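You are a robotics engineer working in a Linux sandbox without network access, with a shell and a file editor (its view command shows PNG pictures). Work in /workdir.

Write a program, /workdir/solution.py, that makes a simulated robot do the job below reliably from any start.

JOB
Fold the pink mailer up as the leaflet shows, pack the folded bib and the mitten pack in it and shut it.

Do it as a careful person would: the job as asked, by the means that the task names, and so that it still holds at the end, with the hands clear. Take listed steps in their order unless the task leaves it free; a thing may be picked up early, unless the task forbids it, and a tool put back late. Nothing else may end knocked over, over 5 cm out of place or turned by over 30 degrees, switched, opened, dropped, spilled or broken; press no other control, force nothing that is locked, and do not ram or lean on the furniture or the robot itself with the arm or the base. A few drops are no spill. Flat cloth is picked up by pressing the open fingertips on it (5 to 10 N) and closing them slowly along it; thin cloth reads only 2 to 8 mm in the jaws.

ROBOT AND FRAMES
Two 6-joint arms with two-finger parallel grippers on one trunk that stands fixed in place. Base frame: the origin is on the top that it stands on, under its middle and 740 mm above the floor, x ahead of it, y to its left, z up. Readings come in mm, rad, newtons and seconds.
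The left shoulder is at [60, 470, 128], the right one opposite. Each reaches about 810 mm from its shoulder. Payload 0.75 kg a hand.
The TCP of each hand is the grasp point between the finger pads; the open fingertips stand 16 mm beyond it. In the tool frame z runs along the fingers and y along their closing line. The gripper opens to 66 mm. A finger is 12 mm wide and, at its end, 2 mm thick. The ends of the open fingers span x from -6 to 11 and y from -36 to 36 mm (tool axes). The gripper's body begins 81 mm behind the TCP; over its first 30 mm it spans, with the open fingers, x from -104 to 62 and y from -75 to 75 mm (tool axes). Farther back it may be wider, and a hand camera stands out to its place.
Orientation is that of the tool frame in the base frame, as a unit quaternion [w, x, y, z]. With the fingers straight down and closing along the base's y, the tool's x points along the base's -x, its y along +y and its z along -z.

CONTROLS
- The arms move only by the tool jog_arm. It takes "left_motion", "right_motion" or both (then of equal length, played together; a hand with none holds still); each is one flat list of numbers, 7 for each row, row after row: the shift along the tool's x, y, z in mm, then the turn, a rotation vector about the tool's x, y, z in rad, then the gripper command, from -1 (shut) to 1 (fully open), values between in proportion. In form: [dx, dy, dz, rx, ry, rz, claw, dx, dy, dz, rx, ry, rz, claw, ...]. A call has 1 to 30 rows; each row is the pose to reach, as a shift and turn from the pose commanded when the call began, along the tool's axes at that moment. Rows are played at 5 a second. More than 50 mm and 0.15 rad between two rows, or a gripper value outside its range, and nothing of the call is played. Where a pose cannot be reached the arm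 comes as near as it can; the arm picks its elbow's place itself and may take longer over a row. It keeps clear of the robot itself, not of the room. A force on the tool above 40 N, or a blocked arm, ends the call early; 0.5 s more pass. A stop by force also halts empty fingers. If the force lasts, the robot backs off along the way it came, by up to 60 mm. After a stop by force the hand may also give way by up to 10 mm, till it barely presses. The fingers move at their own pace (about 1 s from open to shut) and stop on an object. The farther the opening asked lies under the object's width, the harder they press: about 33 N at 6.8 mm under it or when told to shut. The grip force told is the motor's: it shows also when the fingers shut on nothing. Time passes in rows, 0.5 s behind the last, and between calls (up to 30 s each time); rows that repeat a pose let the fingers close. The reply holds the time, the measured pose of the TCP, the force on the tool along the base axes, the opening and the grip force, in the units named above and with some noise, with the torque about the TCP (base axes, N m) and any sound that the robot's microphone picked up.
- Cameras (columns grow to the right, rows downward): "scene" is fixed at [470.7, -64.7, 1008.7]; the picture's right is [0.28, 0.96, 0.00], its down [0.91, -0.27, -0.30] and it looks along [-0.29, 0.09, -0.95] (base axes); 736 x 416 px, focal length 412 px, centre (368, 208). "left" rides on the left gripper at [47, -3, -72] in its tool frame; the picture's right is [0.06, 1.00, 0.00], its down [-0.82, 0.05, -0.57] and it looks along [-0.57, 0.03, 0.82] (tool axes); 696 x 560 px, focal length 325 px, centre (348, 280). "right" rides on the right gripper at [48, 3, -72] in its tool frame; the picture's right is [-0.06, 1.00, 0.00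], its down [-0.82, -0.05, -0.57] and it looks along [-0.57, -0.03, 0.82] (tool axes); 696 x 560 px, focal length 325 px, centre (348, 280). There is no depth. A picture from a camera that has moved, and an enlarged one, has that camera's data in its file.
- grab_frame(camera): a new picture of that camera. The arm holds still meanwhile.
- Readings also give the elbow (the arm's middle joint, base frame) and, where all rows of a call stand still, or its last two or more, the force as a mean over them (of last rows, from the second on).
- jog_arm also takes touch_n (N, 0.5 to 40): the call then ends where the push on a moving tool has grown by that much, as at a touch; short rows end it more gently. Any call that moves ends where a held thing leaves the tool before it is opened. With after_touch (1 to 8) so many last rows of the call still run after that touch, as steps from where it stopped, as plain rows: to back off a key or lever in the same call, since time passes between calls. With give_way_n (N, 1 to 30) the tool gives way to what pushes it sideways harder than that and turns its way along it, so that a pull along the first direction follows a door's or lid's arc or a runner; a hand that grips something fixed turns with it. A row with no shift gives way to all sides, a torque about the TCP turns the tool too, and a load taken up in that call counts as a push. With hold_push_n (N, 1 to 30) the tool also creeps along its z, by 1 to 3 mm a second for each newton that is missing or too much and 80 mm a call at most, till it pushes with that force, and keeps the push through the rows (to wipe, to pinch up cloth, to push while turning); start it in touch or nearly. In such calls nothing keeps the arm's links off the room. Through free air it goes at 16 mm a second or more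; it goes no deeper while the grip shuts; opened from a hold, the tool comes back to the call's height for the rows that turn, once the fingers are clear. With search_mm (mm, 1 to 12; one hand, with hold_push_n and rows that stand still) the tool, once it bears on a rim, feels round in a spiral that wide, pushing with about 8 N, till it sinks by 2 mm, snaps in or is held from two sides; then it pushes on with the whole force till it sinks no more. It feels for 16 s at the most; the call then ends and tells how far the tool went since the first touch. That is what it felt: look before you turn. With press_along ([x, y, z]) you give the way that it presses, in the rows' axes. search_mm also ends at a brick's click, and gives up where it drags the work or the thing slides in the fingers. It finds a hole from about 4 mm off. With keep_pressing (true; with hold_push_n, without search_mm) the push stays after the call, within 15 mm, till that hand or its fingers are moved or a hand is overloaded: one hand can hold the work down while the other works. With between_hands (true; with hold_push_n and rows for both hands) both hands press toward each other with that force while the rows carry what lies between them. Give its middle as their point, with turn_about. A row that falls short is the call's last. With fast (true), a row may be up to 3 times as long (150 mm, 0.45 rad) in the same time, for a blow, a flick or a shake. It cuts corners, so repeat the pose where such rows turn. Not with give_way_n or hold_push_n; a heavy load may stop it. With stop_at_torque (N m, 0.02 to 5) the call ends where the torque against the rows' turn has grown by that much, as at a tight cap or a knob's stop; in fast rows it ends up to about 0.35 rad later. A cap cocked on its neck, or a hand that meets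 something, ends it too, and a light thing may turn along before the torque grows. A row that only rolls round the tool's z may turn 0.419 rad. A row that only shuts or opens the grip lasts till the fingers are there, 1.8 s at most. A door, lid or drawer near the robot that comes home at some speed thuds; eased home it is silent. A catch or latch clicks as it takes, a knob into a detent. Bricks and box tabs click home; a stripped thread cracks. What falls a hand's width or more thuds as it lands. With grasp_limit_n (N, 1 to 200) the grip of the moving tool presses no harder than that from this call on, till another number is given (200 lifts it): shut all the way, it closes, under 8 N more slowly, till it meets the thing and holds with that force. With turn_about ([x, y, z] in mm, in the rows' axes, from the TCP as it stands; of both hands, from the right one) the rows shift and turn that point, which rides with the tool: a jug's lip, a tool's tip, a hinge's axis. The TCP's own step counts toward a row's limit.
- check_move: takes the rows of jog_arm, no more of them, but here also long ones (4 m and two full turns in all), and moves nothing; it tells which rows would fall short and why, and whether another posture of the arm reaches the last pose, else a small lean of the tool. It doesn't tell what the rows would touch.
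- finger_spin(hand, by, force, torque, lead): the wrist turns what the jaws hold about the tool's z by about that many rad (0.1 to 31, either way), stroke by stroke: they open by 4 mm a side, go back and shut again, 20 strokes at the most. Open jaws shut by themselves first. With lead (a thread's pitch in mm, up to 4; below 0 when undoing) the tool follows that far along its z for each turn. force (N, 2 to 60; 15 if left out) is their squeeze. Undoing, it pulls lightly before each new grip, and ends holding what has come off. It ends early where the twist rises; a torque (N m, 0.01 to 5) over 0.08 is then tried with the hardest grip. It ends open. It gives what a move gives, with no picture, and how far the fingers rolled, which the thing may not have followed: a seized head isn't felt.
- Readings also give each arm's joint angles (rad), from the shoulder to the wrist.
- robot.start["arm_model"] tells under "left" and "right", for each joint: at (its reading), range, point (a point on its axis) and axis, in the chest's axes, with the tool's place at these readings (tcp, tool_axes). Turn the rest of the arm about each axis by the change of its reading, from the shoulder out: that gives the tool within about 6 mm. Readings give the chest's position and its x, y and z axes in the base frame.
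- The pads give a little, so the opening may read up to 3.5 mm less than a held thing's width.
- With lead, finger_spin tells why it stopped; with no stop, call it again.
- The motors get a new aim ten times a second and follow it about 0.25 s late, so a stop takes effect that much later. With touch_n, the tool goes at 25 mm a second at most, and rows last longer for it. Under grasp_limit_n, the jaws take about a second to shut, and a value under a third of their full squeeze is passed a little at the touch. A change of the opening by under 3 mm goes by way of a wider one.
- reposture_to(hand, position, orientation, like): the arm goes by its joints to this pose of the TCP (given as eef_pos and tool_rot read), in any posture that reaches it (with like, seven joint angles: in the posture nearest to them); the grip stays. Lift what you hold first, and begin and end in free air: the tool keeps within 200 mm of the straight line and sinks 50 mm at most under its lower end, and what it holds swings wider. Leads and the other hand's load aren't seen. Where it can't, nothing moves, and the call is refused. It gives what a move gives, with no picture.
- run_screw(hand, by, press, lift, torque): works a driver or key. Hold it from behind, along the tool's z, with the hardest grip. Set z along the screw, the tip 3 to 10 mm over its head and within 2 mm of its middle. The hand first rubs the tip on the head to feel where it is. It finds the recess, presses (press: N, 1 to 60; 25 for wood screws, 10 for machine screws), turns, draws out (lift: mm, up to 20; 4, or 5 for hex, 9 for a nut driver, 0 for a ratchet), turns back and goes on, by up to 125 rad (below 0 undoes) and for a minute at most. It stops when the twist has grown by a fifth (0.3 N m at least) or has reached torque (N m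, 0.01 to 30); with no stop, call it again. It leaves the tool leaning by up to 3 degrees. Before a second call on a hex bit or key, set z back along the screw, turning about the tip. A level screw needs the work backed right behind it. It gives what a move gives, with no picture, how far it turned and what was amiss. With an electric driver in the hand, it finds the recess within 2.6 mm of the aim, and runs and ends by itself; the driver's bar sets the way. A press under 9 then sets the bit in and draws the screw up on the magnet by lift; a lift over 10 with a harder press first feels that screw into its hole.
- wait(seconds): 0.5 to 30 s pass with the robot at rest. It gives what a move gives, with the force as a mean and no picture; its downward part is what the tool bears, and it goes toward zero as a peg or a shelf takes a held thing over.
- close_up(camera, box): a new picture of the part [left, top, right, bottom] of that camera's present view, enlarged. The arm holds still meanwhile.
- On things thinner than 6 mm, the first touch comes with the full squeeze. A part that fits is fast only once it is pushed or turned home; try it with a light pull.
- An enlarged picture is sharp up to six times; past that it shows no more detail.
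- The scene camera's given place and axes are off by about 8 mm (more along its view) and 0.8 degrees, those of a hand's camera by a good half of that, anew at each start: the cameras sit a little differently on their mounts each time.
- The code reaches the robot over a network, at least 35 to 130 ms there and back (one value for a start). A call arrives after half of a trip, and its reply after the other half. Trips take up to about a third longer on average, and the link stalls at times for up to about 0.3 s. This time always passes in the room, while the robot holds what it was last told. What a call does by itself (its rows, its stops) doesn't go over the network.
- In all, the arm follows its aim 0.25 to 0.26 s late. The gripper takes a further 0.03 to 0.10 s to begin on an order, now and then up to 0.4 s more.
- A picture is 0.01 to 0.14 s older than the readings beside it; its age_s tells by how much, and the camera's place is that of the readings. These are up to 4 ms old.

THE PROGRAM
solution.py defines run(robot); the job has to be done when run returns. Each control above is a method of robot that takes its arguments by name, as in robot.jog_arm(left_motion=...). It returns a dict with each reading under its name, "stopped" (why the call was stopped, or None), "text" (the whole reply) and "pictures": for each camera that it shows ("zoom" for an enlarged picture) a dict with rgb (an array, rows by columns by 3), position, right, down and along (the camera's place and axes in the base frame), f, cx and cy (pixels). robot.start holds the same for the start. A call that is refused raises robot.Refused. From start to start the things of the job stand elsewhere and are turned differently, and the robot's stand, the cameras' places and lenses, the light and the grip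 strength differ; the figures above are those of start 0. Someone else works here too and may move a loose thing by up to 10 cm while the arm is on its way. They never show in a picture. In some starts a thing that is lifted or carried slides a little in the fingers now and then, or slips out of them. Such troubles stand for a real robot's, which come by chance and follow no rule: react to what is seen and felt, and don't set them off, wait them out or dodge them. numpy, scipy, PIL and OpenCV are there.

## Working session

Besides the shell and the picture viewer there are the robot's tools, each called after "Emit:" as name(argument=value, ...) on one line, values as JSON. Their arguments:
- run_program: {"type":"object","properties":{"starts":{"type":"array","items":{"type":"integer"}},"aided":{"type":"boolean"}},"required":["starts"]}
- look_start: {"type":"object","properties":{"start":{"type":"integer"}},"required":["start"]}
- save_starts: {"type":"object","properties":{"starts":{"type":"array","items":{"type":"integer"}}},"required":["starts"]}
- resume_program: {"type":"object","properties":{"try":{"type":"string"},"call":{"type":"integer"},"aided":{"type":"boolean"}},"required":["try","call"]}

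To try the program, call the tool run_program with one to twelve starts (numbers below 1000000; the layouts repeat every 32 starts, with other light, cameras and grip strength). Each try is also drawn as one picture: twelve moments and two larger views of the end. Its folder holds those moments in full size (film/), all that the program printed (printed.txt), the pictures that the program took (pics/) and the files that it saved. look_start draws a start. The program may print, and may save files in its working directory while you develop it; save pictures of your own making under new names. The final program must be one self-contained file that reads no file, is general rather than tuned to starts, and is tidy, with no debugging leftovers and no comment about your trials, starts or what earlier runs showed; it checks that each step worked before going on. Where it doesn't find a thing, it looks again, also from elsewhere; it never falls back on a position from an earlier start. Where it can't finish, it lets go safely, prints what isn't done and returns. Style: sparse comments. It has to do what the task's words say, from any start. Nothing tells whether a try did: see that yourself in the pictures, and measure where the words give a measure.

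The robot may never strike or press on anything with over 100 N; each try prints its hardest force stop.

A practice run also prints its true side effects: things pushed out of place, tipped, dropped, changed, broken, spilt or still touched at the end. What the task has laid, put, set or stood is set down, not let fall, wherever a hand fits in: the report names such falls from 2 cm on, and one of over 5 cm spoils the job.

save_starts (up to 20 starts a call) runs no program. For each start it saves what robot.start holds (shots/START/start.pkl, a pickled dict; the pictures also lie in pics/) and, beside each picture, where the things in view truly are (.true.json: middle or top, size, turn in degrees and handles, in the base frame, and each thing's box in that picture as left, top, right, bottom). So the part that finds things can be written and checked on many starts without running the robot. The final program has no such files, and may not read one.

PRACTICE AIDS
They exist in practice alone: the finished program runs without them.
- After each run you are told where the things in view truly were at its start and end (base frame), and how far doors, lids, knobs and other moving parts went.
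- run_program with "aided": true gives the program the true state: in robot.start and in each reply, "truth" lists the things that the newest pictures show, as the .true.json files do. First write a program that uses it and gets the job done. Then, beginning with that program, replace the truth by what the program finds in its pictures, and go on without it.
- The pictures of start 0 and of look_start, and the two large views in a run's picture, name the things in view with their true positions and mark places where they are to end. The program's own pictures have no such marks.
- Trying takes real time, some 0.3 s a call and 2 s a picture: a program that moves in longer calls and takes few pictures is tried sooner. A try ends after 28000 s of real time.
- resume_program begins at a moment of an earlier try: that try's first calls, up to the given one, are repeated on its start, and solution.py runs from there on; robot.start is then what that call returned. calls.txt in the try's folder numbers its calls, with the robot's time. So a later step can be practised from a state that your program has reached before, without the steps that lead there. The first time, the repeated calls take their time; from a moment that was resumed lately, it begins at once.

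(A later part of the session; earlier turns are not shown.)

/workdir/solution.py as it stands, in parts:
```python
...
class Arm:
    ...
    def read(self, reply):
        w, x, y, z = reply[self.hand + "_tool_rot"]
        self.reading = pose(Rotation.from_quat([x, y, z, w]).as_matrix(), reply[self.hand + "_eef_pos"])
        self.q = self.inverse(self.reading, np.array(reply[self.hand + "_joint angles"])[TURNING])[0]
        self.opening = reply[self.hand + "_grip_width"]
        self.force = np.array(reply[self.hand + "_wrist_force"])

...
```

```bash
cd /workdir && python3 dev/final.py && wc solution.py && python3 -c "import ast;ast.parse(open('solution.py').read())" && cat solution.py | head -400
```

```text
unused: ['run', '__getitem__']
leftover: [] semicolons: []
1772 lines; longest 126 0
 1777 10382 79270 solution.py
"""Fold the pink mailer, pack the bib and the mitten pack in it and shut it.

The flat blank first serves to calibrate both arms and the cameras. From then on a model of the card is fitted to the
pictures after each step, and the first step that it shows as not done is taken next. Units: mm, degrees, newtons.
"""
import re
from collections import defaultdict
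from contextlib import suppress
from functools import partial

import cv2
import numpy as np
from scipy.optimize import least_squares
from scipy.spatial import cKDTree
from scipy.spatial.transform import Rotation

X, Y, Z = np.eye(3)
HANDS = ("left", "right")
SIDE = {"left": 1, "right": -1}


class Failed(Exception):
    pass


class Blocked(Failed):
    pass


def vec(*v):
    return np.array(v, float)


def unit(v):
    v = np.asarray(v, float)
    return v / np.linalg.norm(v)


def expm(w):
    return cv2.Rodrigues(np.asarray(w, float).reshape(3, 1))[0]


def logm(R):
    w = 0.5 * vec(R[2, 1] - R[1, 2], R[0, 2] - R[2, 0], R[1, 0] - R[0, 1])
    s, c = np.linalg.norm(w), (np.trace(R) - 1) / 2
    if c < -0.9:
        return Rotation.from_matrix(R).as_rotvec()
    return w * (np.arctan2(s, c) / s) if s > 1e-9 else w


def rot(axis, degrees):
    return expm(unit(axis) * np.radians(degrees))


def sind(a):
    return np.sin(np.radians(a))


def cosd(a):
    return np.cos(np.radians(a))


def pose(R=np.eye(3), p=(0, 0, 0)):
    T = np.eye(4)
    T[:3, :3], T[:3, 3] = R, p
    return T


def inv(T):
    return pose(T[:3, :3].T, -T[:3, :3].T @ T[:3, 3])


def apply(T, P):
    return np.asarray(P, float) @ T[:3, :3].T + T[:3, 3]


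def twist(x):
    """Pose from a shift (mm) and a turn (degrees)."""
    return pose(expm(np.radians(x[3:6])), x[:3])


def flat(x, y, yaw):
    return pose(rot(Z, yaw), (x, y, 0))


def back(distance):
    return pose(p=(0, 0, -distance))


def yaw_of(T):
    return np.degrees(np.arctan2(T[1, 0], T[0, 0]))


def frame(z, x):
    z, x = unit(z), np.asarray(x, float)
    x = unit(x - z * (x @ z))
    return np.c_[x, np.cross(z, x), z]


def orthonormal(M):
    u, _, v = np.linalg.svd(M)
    return u @ v


def blend(A, B, t):
    R = A[:3, :3] @ expm(t * logm(A[:3, :3].T @ B[:3, :3]))
    return pose(R, A[:3, 3] + t * (B[:3, 3] - A[:3, 3]))


def apart(A, B):
    return np.linalg.norm(A[:3, 3] - B[:3, 3]), np.linalg.norm(logm(A[:3, :3].T @ B[:3, :3]))


# ---------------------------------------------------------------- arms

TIP = vec(2.5, 0, 17.0)  # middle of the fingertips in the tool frame
TURNING = [0, 1, 3, 4, 5, 6]
STIFFNESS = vec(80, 265, 227, 25, 40, 10.4) * 1000  # N mm / rad
LAG = np.radians([(0, 0.34), (0.1, 0.058), (0.105, 0.064), (0.55, 0.09), (0.5, 0.09), (0, 0.28)])
LONGEST_ROW = 49, 0.145
NO_PUSH = np.zeros(3)


class Arm:
    """Kinematics of one arm, with its calibration and its lag behind the command."""

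    def __init__(self, hand, start):
        model, chest = start["arm_model"][hand], np.array(start["chest position"])
        self.hand, self.side = hand, SIDE[hand]
        self.zero = np.array(model["at"])[TURNING]
        self.limits = np.array(model["range"])[TURNING]
        self.points = np.array(model["point"])[TURNING] + chest
        self.axes = np.array([unit(model["axis"][i]) for i in TURNING])
        self.home = pose(orthonormal(np.array(model["tool_axes"]).T), model["tcp"] + chest)
        self.set_errors(np.zeros(17))
        self.lag = LAG.copy()
        self.lags, self.grip = [], 1.0
        self.read(start)
        self.rebase()

    def rebase(self):
        """Estimate the command that holds the arm where it has stopped."""
        self.aim, self.heading, self.anchored = self.q, np.zeros(6), False
        self.command = self.row(self.q, NO_PUSH, self.grip)

    def set_errors(self, x):
        """Foot pose (6), joint offsets (5) and camera mount (6)."""
        foot = pose(p=self.points[0])
        self.errors = x
        self.foot = foot @ twist(x[:6]) @ inv(foot)
        self.offsets = np.radians(np.r_[0, x[6:11]])
        self.mount = twist(x[11:17])

    def chain(self, q):
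        R, t, points, axes = np.eye(3), np.zeros(3), [], []
        for point, axis, angle in zip(self.points, self.axes, q - self.zero):
            points.append(R @ point + t)
            axes.append(R @ axis)
            R = R @ expm(axis * angle)
            t = points[-1] - R @ point
        return pose(R, t) @ self.home, np.array(points), np.array(axes)

    def nominal(self, q):
        return self.chain(q)[0]

    def inverse(self, T, q):
        weight = vec(1, 1, 1, 200, 200, 200)
        for _ in range(50):
            now, points, axes = self.chain(q)
            e = np.r_[T[:3, 3] - now[:3, 3], logm(T[:3, :3] @ now[:3, :3].T)] * weight
            if np.linalg.norm(e) < 0.03:
                break
            J = np.c_[np.cross(axes, now[:3, 3] - points), axes].T * weight[:, None]
            d = np.linalg.solve(J.T @ J + 30 * np.eye(6), J.T @ e)
            q = np.clip(q + d * min(1, 0.3 / abs(d).max()), *self.limits.T)
        return q, np.linalg.norm(e)

    def tip_at(self, q):
        return self.foot @ self.nominal(q + self.offsets) @ pose(p=TIP)

    def solve(self, T, q=None):
        """Joint readings that put the fingertips truly at T, and the miss."""
        seed = (self.aim if q is None else q) + self.offsets
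        q, miss = self.inverse(inv(self.foot) @ T @ pose(p=-TIP), seed)
        return q - self.offsets, miss

    def posture(self, T, then=()):
        """Joint readings for T from which the further poses can be followed, with the forearm rolled least."""
        def roomy(q, miss):
            return miss < 1 and np.minimum(q - self.limits[:, 0], self.limits[:, 1] - q).min() > 0.08

        def leads_on(q):
            for A, B in zip((T, *then), then):
                for t in (0.25, 0.5, 0.75, 1):
                    q, miss = self.solve(blend(A, B, t), q)
                    if not roomy(q, miss):
                        return False
            return True

        found = [self.solve(T, np.r_[self.zero[:3], turn, bend, roll])
                 for turn in (0, 2, -2) for bend in (1.2, -0.9) for roll in (0, 2, -2)]
        for q in sorted((q for q, miss in found if roomy(q, miss)), key=lambda q: abs(q[3]) + (q[4] * self.aim[4] < 0) / 2):
            if leads_on(q):
                return q
        raise Failed(f"the {self.hand} hand cannot reach {np.round(T[:3, 3])}")

    def correction(self, q):
        return self.foot @ self.nominal(q + self.offsets) @ inv(self.nominal(q))

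    @property
    def tip(self):
        return self.tip_at(self.q)

    @property
    def target(self):
        return self.tip_at(self.aim)

    def read(self, reply):
        w, x, y, z = reply[self.hand + "_tool_rot"]
        self.reading = pose(Rotation.from_quat([x, y, z, w]).as_matrix(), reply[self.hand + "_eef_pos"])
        self.q = self.inverse(self.reading, np.array(reply[self.hand + "_joint angles"])[TURNING])[0]
        self.opening = reply[self.hand + "_grip_width"]
        self.force = np.array(reply[self.hand + "_wrist_force"])

    def gravity(self, q):
        T, points, axes = self.chain(q)
        masses = [(1, (points[1] + points[2]) / 2, 1.4), (2, (points[2] + points[4]) / 2, 1.0),
                  (3, points[4], 0.45), (5, T[:3, 3] - 115 * T[:3, 2], 1.0)]
        torque = np.zeros(6)
        for last, centre, mass in masses:
            lever = (centre - points[:last + 1]) * mass * 9.81e-3
            torque[:last + 1] += axes[:last + 1, 1] * lever[:, 0] - axes[:last + 1, 0] * lever[:, 1]
        return torque

    def drag(self, q):
        """What each joint's lag is made of: the weight on it, and friction that grows with that weight."""
        torque = self.gravity(q)
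        return np.c_[torque, -self.heading * (1 + abs(torque) * (0, 1, 1, 0, 0, 0))]

    def learn_lag(self):
        """Fit sag and friction to the lags seen after moves through free air."""
        self.lags.append((self.drag(self.q), abs(self.heading) > 0.99, self.q - self.inverse(self.command, self.q)[0]))
        drag, moved, lag = map(np.array, zip(*self.lags[-40:]))
        for j, trust in enumerate((1.5, 6, 6, 3, 2, 2)):
            A, b = np.r_[drag[moved[:, j], j], np.eye(2) * trust], np.r_[lag[moved[:, j], j], LAG[j] * trust]
            self.lag[j] = np.linalg.lstsq(A, b, rcond=None)[0]

    def jacobian(self, q):
        T, points, axes = self.chain(q)
        return self.foot[:3, :3] @ np.cross(axes, apply(T, TIP) - points).T

    def row(self, q, push, grip):
        """Take q as the next aim and give the commanded pose that leads there and pushes so."""
        self.heading = np.clip(self.heading + (q - self.aim) / np.radians(0.05), -1, 1)
        self.aim, self.push, self.grip = q, push, grip
        lead = push @ self.jacobian(q) / STIFFNESS - (self.drag(q) * self.lag).sum(1)
        return self.nominal(np.clip(q + lead, *self.limits.T))


def grip_for(opening):
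    return min(1.0, opening / 33 - 1)


class Step:
    """A fingertip pose to reach, the push to give there and the grip command."""

    def __init__(self, T, push=NO_PUSH, grip=None):
        self.T, self.push, self.grip = T, np.asarray(push, float), grip


class Rig:
    """Moves both hands along true fingertip poses."""

    def __init__(self, robot):
        self.robot = robot
        self.arms = {hand: Arm(hand, robot.start) for hand in HANDS}
        self.reply, self.clicks = robot.start, 0

    def __getitem__(self, hand):
        return self.arms[hand]

    def take(self, reply):
        self.reply = reply
        self.clicks += reply["text"].count("click")
        for arm in self.arms.values():
            arm.read(reply)

    def picture(self, camera, box=None):
        if box is None:
            return self.robot.grab_frame(camera=camera)["pictures"][camera]
        return self.robot.close_up(camera=camera, box=[int(v) for v in box])["pictures"]["zoom"]

    def anchor(self, hand, q=None):
        """Go by the joints to a posture; this also makes the command known, from which rows count."""
        arm = self[hand]
        q = arm.aim if q is None else q
        before, T = (arm.aim, arm.heading), arm.row(q, NO_PUSH, arm.grip)
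        x, y, z, w = Rotation.from_matrix(T[:3, :3]).as_quat().tolist()
        try:
            self.take(self.robot.reposture_to(hand=hand, position=T[:3, 3].tolist(), orientation=[w, x, y, z],
                                              like=np.insert(q, 2, 0).tolist()))
        except self.robot.Refused:
            arm.aim, arm.heading = before
            raise
        if self.reply["stopped"]:
            arm.rebase()
            raise Blocked("an arm was stopped on its way")
        arm.command, arm.anchored = T, True

    def play(self, tracks, hold=1, **options):
        """Run lists of (joints, push, grip); tells whether they ran to their end."""
        count = max(map(len, tracks.values())) + hold
        for first in range(0, count, 30):
            motions, last = {}, {}
            for hand, track in tracks.items():
                arm, rows = self[hand], []
                last[hand] = arm.command
                for i in range(first, min(count, first + 30)):
                    wanted = arm.row(*track[min(i, len(track) - 1)])
                    last[hand] = blend(last[hand], wanted, 1 / max(1, *np.divide(apart(last[hand], wanted), LONGEST_ROW)))
                    step = inv(arm.command) @ last[hand]
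                    rows += [*step[:3, 3], *logm(step[:3, :3]), arm.grip]
                motions[hand + "_motion"] = [float(v) for v in rows]
            self.take(self.robot.jog_arm(**motions, **options))
            for hand in tracks:
                self[hand].command = last[hand]
            if self.reply["stopped"] or "out of reach" in self.reply["text"]:
                rest = {hand: [(arm.aim, arm.push, arm.grip)] for hand, arm in self.arms.items()}
                for arm in self.arms.values():
                    arm.rebase()
                slip = re.search(r"row (\d+).*left the tool", self.reply["stopped"] or "")
                if slip:
                    row = max(first + int(slip[1]) - 2, 0)
                    rest.update({hand: track[min(row, len(track) - 1):] for hand, track in tracks.items()})
                    gaps = [apart(self[hand].tip, self[hand].tip_at(rest[hand][0][0])) for hand in tracks]
                    if np.less(gaps, (25, 0.1)).all():
                        return self.play(rest, hold, **options)
                return False
        return True

    def move(self, speed, hold=1, **paths):
        """Straight lines through the given steps or poses, at speed mm/s."""
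        tracks = {hand: [] for hand in paths}
        now = {hand: (self[hand].target, self[hand].aim, self[hand].push, self[hand].grip) for hand in paths}
        turn = min(0.1, 0.03 + speed / 1000)
        for i in range(max(map(len, paths.values()))):
            goals = {hand: path[min(i, len(path) - 1)] for hand, path in paths.items()}
            goals = {hand: goal if isinstance(goal, Step) else Step(goal) for hand, goal in goals.items()}
            count = 1
            for hand, goal in goals.items():
                shift, angle = apart(now[hand][0], goal.T)
                rise = np.linalg.norm(goal.push - now[hand][2])
                count = max(count, int(max(shift / (speed / 5), angle / turn, rise / 1.5) + 0.99))
            for hand, goal in goals.items():
                T, q, push, grip = now[hand]
                grip = grip if goal.grip is None else goal.grip
                for t in np.arange(1, count + 1) / count:
                    q, miss = self[hand].solve(blend(T, goal.T, t), q)
                    if miss > 3:
                        raise Failed(f"the {hand} hand cannot reach {np.round(goal.T[:3, 3])}")
                    tracks[hand].append((q, push + (goal.push - push) * t, grip))
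                now[hand] = goal.T, q, goal.push, grip
        return self.play(tracks, hold)

    def allows(self, hand, first, *then):
        """Asks whether the arm keeps clear of the robot on the way to a pose and through the further ones."""
        arm, rows = self[hand], []
        try:
            goal = arm.posture(first, then)
        except Failed:
            return False
        for q in [arm.aim + (goal - arm.aim) * t for t in np.linspace(0.1, 1, 10)] + [arm.solve(T, goal)[0] for T in then]:
            step = inv(arm.command) @ arm.nominal(q)
            rows += [*step[:3, 3], *logm(step[:3, :3]), 1]
        return "short" not in self.robot.check_move(**{hand + "_motion": [float(v) for v in rows]})["text"]

    def grip(self, hand, opening, **options):
        arm = self[hand]
        self.play({hand: [(arm.aim, arm.push, grip_for(opening))]}, hold=2 + int(abs(arm.opening - opening) / 14), **options)
        return arm.opening

    def swing(self, goals, grip=None):
        """Through free air, by the joints."""
        count = 1
        for hand, q in goals.items():
            arm = self[hand]
            if q[4] * arm.aim[4] < 0.05:
                self.anchor(hand, q + (arm.aim - q) * min(1, 0.02 / (abs(arm.aim - q).max() + 1e-6)))
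            way = [arm.nominal(arm.aim + (q - arm.aim) * t) for t in np.linspace(0, 1, 9)]
            for A, B in zip(way, way[1:]):
                d, a = apart(A, B)
                count = max(count, int(8 * max(d / 36, a / 0.115)) + 1)
        shares = np.r_[np.arange(1, count) / count, 1 - 0.3 / count, 1]
        tracks = {hand: [(self[hand].aim + (q - self[hand].aim) * t, NO_PUSH, self[hand].grip if grip is None else grip)
                         for t in shares] for hand, q in goals.items()}
        if not self.play(tracks, hold=2):
            raise Blocked("an arm was stopped on its way")
        for hand in goals:
            if self[hand].anchored:
                self[hand].learn_lag()
```

```bash
cd /workdir && sed -n 400,900p solution.py
```

```text
                self[hand].learn_lag()
            else:
                with suppress(self.robot.Refused):
                    self.anchor(hand)


# ---------------------------------------------------------------- pictures

CARD = 3.0
# Half of the blank's outline; x runs from the lid to the front wall, y across.
OUTLINE = [
    [(106.3, 0), (107.5, 5.4), (112, 9.4), (117.2, 11), (117.2, 85), (115, 86.5), (113.5, 110), (99.2, 135),
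     (61.6, 135), (57.7, 131)],
    [(55.5, 138), (55.5, 152)], [(51.2, 153), (48.3, 219.7), (39.2, 219.7)], [(17.4, 219.7), (0, 219.7)],
    [(0, 219.7), (-17.4, 219.7)], [(-39.2, 219.7), (-48.3, 219.7), (-51.2, 153)], [(-55.5, 152), (-55.5, 138)],
    [(-57.7, 131), (-61.6, 135), (-99.3, 135), (-113.6, 110.5), (-115.2, 86.5)],
    [(-121.6, 86), (-125, 95), (-131, 104), (-140.4, 113.8), (-151, 122.6), (-164.8, 131.5), (-197, 131.7),
     (-216.3, 78.5)],
    [(-223.3, 73), (-257, 72.8), (-266, 71), (-274, 66), (-278, 59.5), (-279.7, 52), (-279.7, 0)]]
SLOTS = [[(x + 11.3 * s, 82.2 - 2.3 * s), (x - 11.3 * s, 82.2 - 2.3 * s)] for x in (-28.4, 28.4) for s in (1, -1)]
FINGER_CORNERS = vec((7.7, -33.6, 17.5), (-2.6, -33.6, 17.3), (7.7, 33.6, 17.5), (-2.6, 33.6, 17.3))


def edge_samples(lines, step=4.0):
    """Points along both halves of the given lines, with their outward normals."""
    points, normals = [], []
    for line in lines:
        for a, b in zip(vec(*line), vec(*line[1:])):
            length = np.linalg.norm(b - a)
            count = int(length / step) if length > 5 else 0
            for side in (1, -1):
                for k in range(count):
                    x, y = a + (b - a) * (k + 0.5) / count
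                    points.append((x, y * side, CARD))
                    normals.append(((b - a)[1] / length, -(b - a)[0] / length * side, 0))
    return vec(*points), vec(*normals)


BLANK_EDGES = edge_samples(OUTLINE + SLOTS)


def camera_pose(picture):
    return pose(orthonormal(np.c_[picture["right"], picture["down"], picture["along"]]), picture["position"])


def pixels(picture, P):
    """Pixels of points given in the camera's axes."""
    return P[..., :2] / np.maximum(P[..., 2:], 1) * picture["f"] + (picture["cx"], picture["cy"])


def on_plane(picture, camera, uv, height):
    uv = np.asarray(uv, float)
    rays = np.c_[(uv - (picture["cx"], picture["cy"])) / picture["f"], np.ones(len(uv))] @ camera[:3, :3].T
    return camera[:3, 3] + rays * ((height - camera[2, 3]) / np.minimum(rays[:, 2], -0.05))[:, None]


def sample(image, uv):
    return cv2.remap(image, (uv[..., 0] - 0.5).astype("f4"), (uv[..., 1] - 0.5).astype("f4"), cv2.INTER_LINEAR,
                     borderMode=cv2.BORDER_REPLICATE)


def magenta(rgb):
    r, g, b = np.moveaxis(rgb.astype("f4"), 2, 0)
    return r + b - 2 * g


def pinkness(rgb):
    """The share of magenta, with an allowance where the red is overexposed."""
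    return magenta(rgb) / (rgb.sum(2) + 40.0) + 0.03 * ((rgb[..., 0] > 247) & (rgb[..., 1] < 230))


def pink_mask(rgb):
    share = pinkness(cv2.GaussianBlur(rgb, (0, 0), 1.0))
    return share > np.clip(0.5 * np.percentile(share, 99.5), 0.055, 0.08)


def find_blank(picture, camera):
    """Rough pose of the flat blank, by trying all turns of its shape on the pink area."""
    scale, half = 4.0, 200
    grid = (np.dstack(np.meshgrid(*[np.arange(-half, half)] * 2, indexing="ij")) * scale)
    ground = np.dstack([grid, np.full(grid.shape[:2], CARD)])
    uv = pixels(picture, apply(inv(camera), ground))
    pink = sample(pink_mask(picture["rgb"]).astype("f4"), uv)
    bright = sample(picture["rgb"].max(2).astype("f4"), uv)
    seen = (uv > 0).all(2) & (uv < picture["rgb"].shape[1::-1]).all(2) & (bright > 0.4 * np.median(bright[pink > 0.5]))
    score = ((2 * pink - 1) * seen).astype("f4")
    half_outline = vec(*[p for line in OUTLINE for p in line])
    shape = np.r_[half_outline, half_outline[::-1] * (1, -1)]
    best = (-np.inf,)
    for yaw in range(-180, 180, 3):
        template = np.zeros((151, 151), "f4")
        corners = shape @ rot(Z, yaw)[:2, :2].T / scale + 75
        cv2.fillPoly(template, [np.round(corners[:, ::-1]).astype("i4")], 1.0)
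        _, value, _, (j, i) = cv2.minMaxLoc(cv2.matchTemplate(score, template, cv2.TM_CCORR))
        best = max(best, (value / template.sum(), (i + 75 - half) * scale, (j + 75 - half) * scale, yaw))
    return flat(*best[1:]), best[0]


def fit_blank(picture, guess):
    """Pose of the flat blank in the camera's axes, the middle of what was seen, and the share of edges found."""
    colour, bright = magenta(picture["rgb"]), picture["rgb"].max(2).astype("f4")
    level, dark, T = np.percentile(colour, 97), 0.33 * np.percentile(bright, 90), guess
    for reach in (40, 30, 22, 15, 10, 7, 5, 4, 3, 3):
        P, N = apply(T, BLANK_EDGES[0]), BLANK_EDGES[1] @ T[:3, :3].T
        uv = pixels(picture, P)
        inside = (P[:, 2] > 30) & (uv > 4).all(1) & (uv < vec(*colour.shape[::-1]) - 4).all(1)
        if inside.sum() < 30:
            return guess, guess[:3, 3], 0.0
        P, N, uv = P[inside], N[inside], uv[inside]
        n = (pixels(picture, P + 0.1 * np.cross(T[:3, 2], N)) - uv)[:, ::-1] * (1, -1)
        n *= (np.sign(((pixels(picture, P + 0.1 * N) - uv) * n).sum(1)) / np.linalg.norm(n, axis=1))[:, None]
        steps = np.arange(-reach - 1, reach + 1.01, 0.5)
        profile = sample(cv2.GaussianBlur(colour, (0, 0), max(0.8, reach / 12)), uv[:, None] + steps[:, None] * n[:, None])
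        fall, steps = profile[:, :-2] - profile[:, 2:], steps[1:-1]
        k = np.clip((fall * np.exp(-0.5 * (steps / reach) ** 2)).argmax(1), 1, len(steps) - 2)
        a, b, c = (fall[np.arange(len(k)), k + d] for d in (-1, 0, 1))
        shift = steps[k] + 0.25 * np.clip((a - c) / np.minimum(a - 2 * b + c, -1e-6), -2, 2)
        beyond = sample(bright, (uv + (shift + 9)[:, None] * n)[:, None])[:, 0]
        good = (b > 0.1 * level / max(1, reach / 10)) & (beyond > dark)
        if good.sum() < 30:
            return guess, guess[:3, 3], 0.0
        P, n, shift = P[good], n[good], shift[good]
        pull = np.c_[n, -(n * P[:, :2]).sum(1) / P[:, 2]] * picture["f"] / P[:, 2:]
        middle, x = P.mean(0), np.zeros(6)
        J = np.c_[pull, np.cross(P - middle, pull)]
        for _ in range(6):
            rest = shift - J @ x
            spread = max(0.35, 1.5 * np.median(abs(rest)))
            w = 1 / (1 + (rest / spread / 1.5) ** 2) ** 2 / spread ** 2
            x = np.linalg.solve(J.T @ (J * w[:, None]) + np.diag([0.01] * 3 + [300] * 3), J.T @ (w * shift))
        T = pose(expm(x[3:]), middle + x[:3]) @ pose(p=-middle) @ T
    return T, middle, (abs(shift - J @ x) < 1).sum() / inside.sum()


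def find_finger_corners(pictures):
    """The two inner corners of each open fingertip, in pixels."""
    stack = np.sort([cv2.GaussianBlur(p["rgb"][..., 0].astype("f4"), (0, 0), 0.7) for p in pictures], axis=0)
    light = stack[-max(1, len(pictures) // 3):].mean(0)
    width = light.shape[1]
    dark = light < 0.5 * (np.median(light[150:280, 300:400]) + np.percentile(light[280:420], 10))
    labels = cv2.connectedComponents(cv2.morphologyEx(dark.astype("u1"), cv2.MORPH_OPEN, np.ones((3, 3))))[1]

    def edge(a, b, outward):
        shares, steps = np.linspace(0, 1, 14), np.arange(-7, 7.01, 0.25)
        for _ in range(2):
            n = unit(b - a)[::-1] * (1, -1)
            n *= np.sign(n @ outward)
            rise = np.diff(sample(light, (a + shares[:, None] * (b - a))[:, None] + steps[:, None] * n), axis=1)
            rise = np.maximum(rise - 0.5 * rise.max(1, keepdims=True), 1e-9)
            slope, level = np.polyfit(shares, rise @ (steps[1:] - 0.125) / rise.sum(1), 1)
            a, b = a + level * n, b + (level + slope) * n
        return np.cross([*a, 1], [*b, 1])

    corners = []
    for side, columns in ((-1, slice(120, width // 2)), (1, slice(width // 2, width - 120))):
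        part = np.zeros_like(labels)
        part[130:340, columns] = labels[130:340, columns]
        points = np.argwhere(part == np.bincount(part[part > 0]).argmax())[:, ::-1] + 0.5
        a = points[(points @ (0.6 * side, 0.8)).argmin()]
        near = points[np.linalg.norm(points - a, axis=1) < 60]
        b = near[(near @ (0.99 * side, -0.13)).argmin()]
        end = edge(a + 0.2 * (b - a), a + 0.8 * (b - a), (-side, 0))
        for flank in (edge(a + (12 * side, 2), a + (45 * side, 11), (0, -1)),
                      edge(b + (3 * side, 7), b + (18 * side, 42), (-side, 0))):
            crossing = np.cross(end, flank)
            corners.append(crossing[:2] / crossing[2])
    return vec(*corners)


# ---------------------------------------------------------------- calibration

DOWN = frame(-Z, -X)
CAMERA = vec(47, 0, -72) - TIP
ERROR_SPREAD = vec(4, 4, 5, 0.8, 0.8, 2, 1.5, 1.5, 4, 2, 3, 6, 6, 6, 0.5, 0.5, 0.5)


def leaning(azimuth, lean, roll=0):
    """Fingers leaning from the vertical toward an azimuth; at roll 0 the camera rides on the upper side."""
    return rot(Z, azimuth) @ rot(Y, -lean) @ frame(-Z, X) @ rot(Z, roll)


def parked(arm):
    return arm.solve(pose(DOWN, (290, 400 * arm.side, 230)), arm.zero)[0]


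def viewpoints(arm, blank, seed, count=8):
    """Reachable views of the blank whose joint angles differ as much as they can."""
    rng, found = np.random.default_rng(seed), []
    for _ in range(600):
        R = leaning(arm.side * rng.uniform(-165, -15), rng.uniform(0, 55), rng.uniform(-180, 180))
        sight = R @ unit((-0.45, 0, 0.9))
        spot = apply(blank, (rng.uniform(-20, 30), arm.side * rng.uniform(-10, 70), 0))
        tip = spot - sight * rng.uniform(190, 290) - R @ CAMERA
        if sight[2] > -0.65 or tip[2] < 70 or min(np.hypot(*(tip - k * R[:, 2])[:2]) for k in (0, 110, 220)) < 170:
            continue
        q, miss = arm.solve(pose(R, tip), parked(arm))
        if miss < 1 and abs(q[3]) < 1.2 and 0.45 < q[2] and 0.45 < q[4] < 2.1 and abs(q[5]) < 2.8:
            found.append(q)
        if len(found) == 50:
            break
    if len(found) < count:
        raise Failed("the mailer lies out of the hands' sight")
    found, weight = vec(*found), vec(3, 2, 1.5, 2, 2, 0.6)
    chosen = [found[np.linalg.norm((found - found.mean(0)) * weight, axis=1).argmin()]]
    while len(chosen) < count:
        gaps = np.linalg.norm((found[:, None] - chosen) * weight, axis=2).min(1)
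        chosen.append(found[gaps.argmax()])
    return sorted(chosen, key=lambda q: q[5])


def solve_errors(rig, views, corners, blank):
    """Errors of both arms and the blank's pose, from views of the blank and of the fingertips."""
    def residuals(x):
        out = [x[:34] / np.tile(ERROR_SPREAD, 2) * 0.35]
        sheet = blank @ flat(*x[34:])
        for i, hand in enumerate(HANDS):
            arm = rig[hand]
            arm.set_errors(x[17 * i:17 * i + 17])
            for view in views[hand]:
                camera = arm.correction(view["q"]) @ camera_pose(view["picture"]) @ arm.mount
                error = inv(view["blank"] @ inv(sheet) @ camera)
                out += [apply(error, view["middle"]) - view["middle"], np.degrees(logm(error[:3, :3])) * 4]
            if hand in corners:
                seat, picture, seen = corners[hand]
                out.append(1.5 * (pixels(picture, apply(inv(seat @ arm.mount), FINGER_CORNERS)) - seen).ravel())
        return np.concatenate(out)

    fit = least_squares(residuals, np.r_[rig["left"].errors, rig["right"].errors, 0, 0, 0], max_nfev=8)
    return blank @ flat(*fit.x[34:]), np.sqrt(np.mean(residuals(fit.x)[34:] ** 2))


def calibrate(rig, blank, seed):
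    views, corners = {hand: [] for hand in HANDS}, {}
    for hand in HANDS:
        arm, offset = rig[hand], np.eye(4)
        for q in viewpoints(arm, blank, seed):
            rig.swing({hand: q})
            picture = rig.picture(hand)
            camera = arm.correction(arm.q) @ camera_pose(picture) @ arm.mount
            rough, _ = find_blank(picture, camera)
            fits = [fit_blank(picture, inv(camera) @ guess) for guess in (offset @ blank, rough)]
            seen, middle, share = max(fits, key=lambda fit: fit[2])
            if share > 0.5:
                views[hand].append(dict(q=arm.q, picture=picture, blank=seen, middle=middle,
                                        seat=inv(arm.reading) @ camera_pose(picture)))
                offset = camera @ seen @ inv(blank)
        rig.swing({hand: parked(arm)})
        if len(views[hand]) < 4:
            raise Failed(f"the {hand} hand's camera has not found the blank")
        seats = np.mean([view["seat"] for view in views[hand]], axis=0)
        corners[hand] = (pose(orthonormal(seats[:3, :3]), seats[:3, 3]), picture,
                         find_finger_corners([view["picture"] for view in views[hand]]))
    blank, rest = solve_errors(rig, views, corners, blank)
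    if rest > 3:
        raise Failed("the views of the blank do not agree")
    return blank


# ---------------------------------------------------------------- the mailer

HINGE, SKIN = 1.3, 1.2  # height of the creases' axes and half the card's thickness


def both_sides(half):
    return half + [(x, -y) for x, y in half[::-1]]


PACKS = {"bib": vec(100, 52, 18), "mitten pack": vec(85, 50, 18)}
ENDS = {1: "front", -1: "back"}
BASE = both_sides([(-54, 88.3), (54, 88.3)])
WALL = both_sides([(54, 85), (117, 85)])
EAR = [(57.7, 85), (57.7, 131), (61.6, 135), (99.2, 135), (113.5, 110), (115, 85)]
OUTER = [(-55.5, 88.3), (-55.5, 151.2), (55.5, 151.2), (55.5, 88.3)]
TOP = [(-51, 151.2), (-51, 158.1), (51, 158.1), (51, 151.2)]
INNER = [(-51, 158.1), (-48.3, 219.7), (48.3, 219.7), (51, 158.1)]
LID = both_sides([(116.7, 77), (222.5, 77)])
WING = [(120, 77.2), (125, 95), (140.4, 113.8), (164.8, 131.5), (197, 131.7), (216.5, 77.2)]
FLAP = both_sides([(222.5, 73), (262, 72), (276, 63), (279.7, 52)])


def crease_x(x, angle):
    c, s = cosd(angle), sind(angle)
    return vec((c, 0, -s, x - c * x + s * HINGE), (0, 1, 0, 0), (s, 0, c, HINGE - s * x - c * HINGE), (0, 0, 0, 1))


def crease_y(y, angle):
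    c, s = cosd(angle), sind(angle)
    return vec((1, 0, 0, 0), (0, c, -s, y - c * y + s * HINGE), (0, s, c, HINGE - s * y - c * HINGE), (0, 0, 0, 1))


def wall(angle):
    return crease_x(54, angle)


def ear(wall_angle, angle):
    return wall(wall_angle) @ crease_y(84.9, angle)


def mirror(end, side):
    return np.diag([end, side, 1, 1.0])


def panels(angles):
    """Pose and outline of every panel in the mailer's axes, each named as its crease is."""
    lid = mirror(-1, 1) @ wall(angles["back"]) @ crease_x(116.7, angles["lid"])
    found = {"base": (np.eye(4), BASE), "lid": (lid, LID), "flap": (lid @ crease_x(222.5, angles["flap"]), FLAP)}
    for end, name in ENDS.items():
        found[name] = mirror(end, 1) @ wall(angles[name]), WALL
    for hand, side in SIDE.items():
        for end, name in ENDS.items():
            found[f"{hand} {name} ear"] = mirror(end, side) @ ear(angles[name], angles[f"{hand} {name} ear"]), EAR
        found[f"{hand} wing"] = lid @ mirror(1, side) @ crease_y(77.2, angles[f"{hand} wing"]), WING
        T = mirror(1, side)
        for name, outline in (("outer", OUTER), ("top", TOP), ("inner", INNER)):
            T = T @ crease_y(outline[0][1], angles[f"{hand} {name}"])
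            found[f"{hand} {name}"] = T, outline
    return found


def inside(outline, points):
    corners = np.array(outline, "f4")
    return np.array([cv2.pointPolygonTest(corners, (float(x), float(y)), False) >= 0 for x, y in points[:, :2]])


def fingertip(R, point, finger=NO_PUSH, opening=66):
    """Pose with the inner edge of one fingertip at a point: that of the finger lying toward a direction."""
    return pose(R, vec(*point) - R[:, 1] * np.sign(R[:, 1] @ finger) * (opening + 1.2) / 2)


def hull(near, far, step=12):
    """Points on a tapering block between two rectangles (x0, x1, y0, y1, z)."""
    sizes = np.maximum(abs(np.diff(near))[:3], abs(np.diff(far))[:3])[::2]
    u, v, w = np.meshgrid(*[np.linspace(0, 1, int(size / step) + 2) for size in (*sizes, near[4] - far[4])])
    u, v, w = (t[(u % 1 == 0) | (v % 1 == 0) | (w % 1 == 0)] for t in (u, v, w))
    x0, x1, y0, y1, z = np.outer(near, 1 - w) + np.outer(far, w)
    return np.c_[x0 + u * (x1 - x0), y0 + v * (y1 - y0), z]


JAW = np.r_[hull((-5.5, 5.5, 0, 2, 0), (-34.5, 25.5, 5, 30, -70)), hull((-34, 26, 5, 30, -77), (-33, 28, 0, 36, -98))]
BODY = np.concatenate([hull((*box, front), (*box, back)) for *box, front, back in (
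    (-31, 26, -75, 75, -98, -128), (27, 60, -22, 22, -82, -128), (-107, -30, -30, 30, -117, -159),
    (-41, 36, -38, 38, -128, -232))])


def hand_points(T, opening):
    jaw = JAW + (0, opening / 2, 0)
    return apply(T, np.r_[jaw, jaw * (1, -1, 1), BODY])


def park(job, *hands):
    for hand in sorted(hands, key=lambda hand: job.rig[hand].aim[4] < 0):
        arm = job.rig[hand]
        if abs(arm.aim - parked(arm)).max() > 0.02:
            travel(job, hand, arm.tip_at(parked(arm)), 66)


def card_points(job):
    clouds = []
    for T, outline in panels(job.angles).values():
        (x0, y0), (x1, y1) = np.min(outline, 0), np.max(outline, 0)
        points = hull((x0, x1, y0, y1, HINGE), (x0, x1, y0, y1, HINGE), 7)
        clouds.append(apply(job.base @ T, points[inside(outline, points)]))
    return np.concatenate(clouds)


def things_points(job):
    clouds = [card_points(job)]
    for name, T in job.packs.items():
        x, y, z = PACKS[name] / 2
        clouds.append(apply(T, hull((-x, x, -y, y, 2 * z), (-x, x, -y, y, 2 * z))))
    return np.concatenate(clouds)


def fixture_gap(P):
    """Distance of points from the robot's post and the feet of its arms."""
    gaps = [np.maximum(np.hypot(P[:, 0] - x, abs(P[:, 1]) - y) - radius, P[:, 2] - top) for x, y, radius, top in (
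        (0, 0, 22, 2000), (0, 0, 50, 105), (60, 470, 104, 18), (60, 470, 62, 190))]
    return np.min(gaps)


def travel(job, hand, T, opening, then=(), wide=False):
    """Take a hand to a pose through free air, round the things, the robot's post and the other hand."""
    arm, other = job.rig[hand], job.rig[HANDS[hand == "left"]]
    if opening < arm.opening - 8:
        job.rig.grip(hand, opening)
    obstacles = cKDTree(np.r_[things_points(job), hand_points(other.tip, other.opening)])

    def clearance(q, sink=0):
        P = np.concatenate([hand_points(arm.tip_at(q), w) for w in {round(arm.opening), opening}]) - sink * Z
        return min(obstacles.query(P, distance_upper_bound=25)[0].min(), fixture_gap(P), P[:, 2].min() - 2, 22)

    def along(a, b):
        count = int(abs(b - a) @ (0.5, 0.5, 0.5, 0.2, 0.25, 0.1) * 60) + 2
        # The hand may sink while its wrist turns over.
        sinks = (0, min(50, 12 * abs(b - a).max() ** 2)) if a[4] * b[4] < 0.05 else (0,)
        return [min(clearance(a + (b - a) * t, sink) for sink in sinks) for t in np.linspace(0, 1, count)]

    def aside(q, out, up):
        q, miss = arm.solve(pose(p=(0, out * arm.side, up)) @ arm.tip_at(q), q)
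        return [q] if miss < 1 else []

    def detours():
        if not wide:
            yield []
        for shift in ((0, 50), (60, 50), (0, 120), (90, 110), (0, 220), (160, 170))[5 * wide:]:
            first, last = aside(start, *shift), aside(goal, *shift)
            yield from (first, last, first + last)[2 * wide:]

    start, goal = arm.aim, arm.posture(T, then)
    enough, least = np.clip(min(clearance(start), clearance(goal)) - 2, 7, 14), np.inf
    for detour in detours():
        way = [start, *detour, goal]
        gaps = np.concatenate(list(map(along, way, way[1:])))
        crowding = (np.maximum(enough - gaps, 0) ** 3).sum()
        if crowding < 0.8 * least:
            least, best = crowding, way
        if least == 0:
            break
    try:
        for q in best[1:]:
            job.rig.swing({hand: q}, grip_for(opening))
    except (job.robot.Refused, Blocked):
        if wide:
            raise Failed(f"the {hand} arm finds no way")
        travel(job, hand, T, opening, then, wide=True)


CLAMP, MID_CLAMP = pose(leaning(90, 25), (54, -30, 32)), pose(leaning(90, 20), (54, 12, 34))
CLAMP_PUSH = -7 * Z


class Corner:
    """The mailer's axes mirrored so that the chosen end lies at +x and the chosen hand's side at +y."""

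    def __init__(self, job, hand, end=1):
        self.job, self.rig, self.hand, self.end = job, job.rig, hand, end
        self.other, self.ear = HANDS[hand == "left"], f"{hand} {ENDS[end]} ear"
        self.mirror, self.flip = mirror(end, SIDE[hand]), mirror(1, end * SIDE[hand])

    def world(self, T):
        return self.job.base @ self.mirror @ T @ self.flip

    def local(self, T):
        return self.mirror @ inv(self.job.base) @ T @ self.flip

    def step(self, T, push=NO_PUSH, opening=None, base=None):
        axes = (self.job.base if base is None else base) @ self.mirror
        return Step(axes @ T @ self.flip, axes[:3, :3] @ push, None if opening is None else grip_for(opening))

    def axis(self, direction):
        return (self.job.base @ self.mirror)[:3, :3] @ direction

    def both(self, speed, paths, hold=1):
        if not self.rig.move(speed, hold, **paths):
            raise Failed("a hand met something")

    def move(self, speed, *steps, hand=None, hold=1):
        self.both(speed, {hand or self.hand: [s if isinstance(s, Step) else self.step(s) for s in steps]}, hold)

    def go(self, T, opening, then=(), hand=None):
        then = [step.T if isinstance(step, Step) else self.world(step) for step in then]
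        travel(self.job, hand or self.hand, self.world(T), opening, then)

    @property
    def seat(self):
        return self.local(self.rig[self.other].target)

    def pinch(self, hand):
        if not 1 < self.rig.grip(hand, 0) < 4.5:
            raise Failed(f"the {hand} hand missed the card")

    def hold(self, R, x, y, force):
        """The other hand presses the card onto the table."""
        T = pose(R, (x, y, 3.5))
        self.go(T @ back(25), 0, [T], hand=self.other)
        self.move(110, T @ back(14), hand=self.other)
        self.move(40, T, self.step(T, -force * Z), hand=self.other)

    def let_go(self):
        self.move(110, self.seat, self.seat @ back(25), hand=self.other)

    def above(self, seat):
        """Clear of the front wall, and of the tuck flap once that hangs over the tray."""
        T = seat @ back(50)
        return pose(rot(Y, 14 * (self.job.angles["flap"] > 20)) @ T[:3, :3], T[:3, 3])

    def clamp(self, stand, seat=CLAMP):
        """The other hand grips the front wall, draws the mailer to a place and presses it onto the table."""
        self.go(self.above(seat), 44, [seat], hand=self.other)
        self.move(80, seat, hand=self.other)
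        self.pinch(self.other)
        self.job.base, self.job.angles["front"] = stand, 90
        self.move(60, seat, self.step(seat, CLAMP_PUSH), hand=self.other)

    def unclamp(self):
        self.move(60, self.seat, hand=self.other)
        self.rig.grip(self.other, 40)
        self.move(110, self.above(self.seat), hand=self.other)
        self.job.angles["front"] = 89 if self.job.angles["left outer"] > 78 else 85
```

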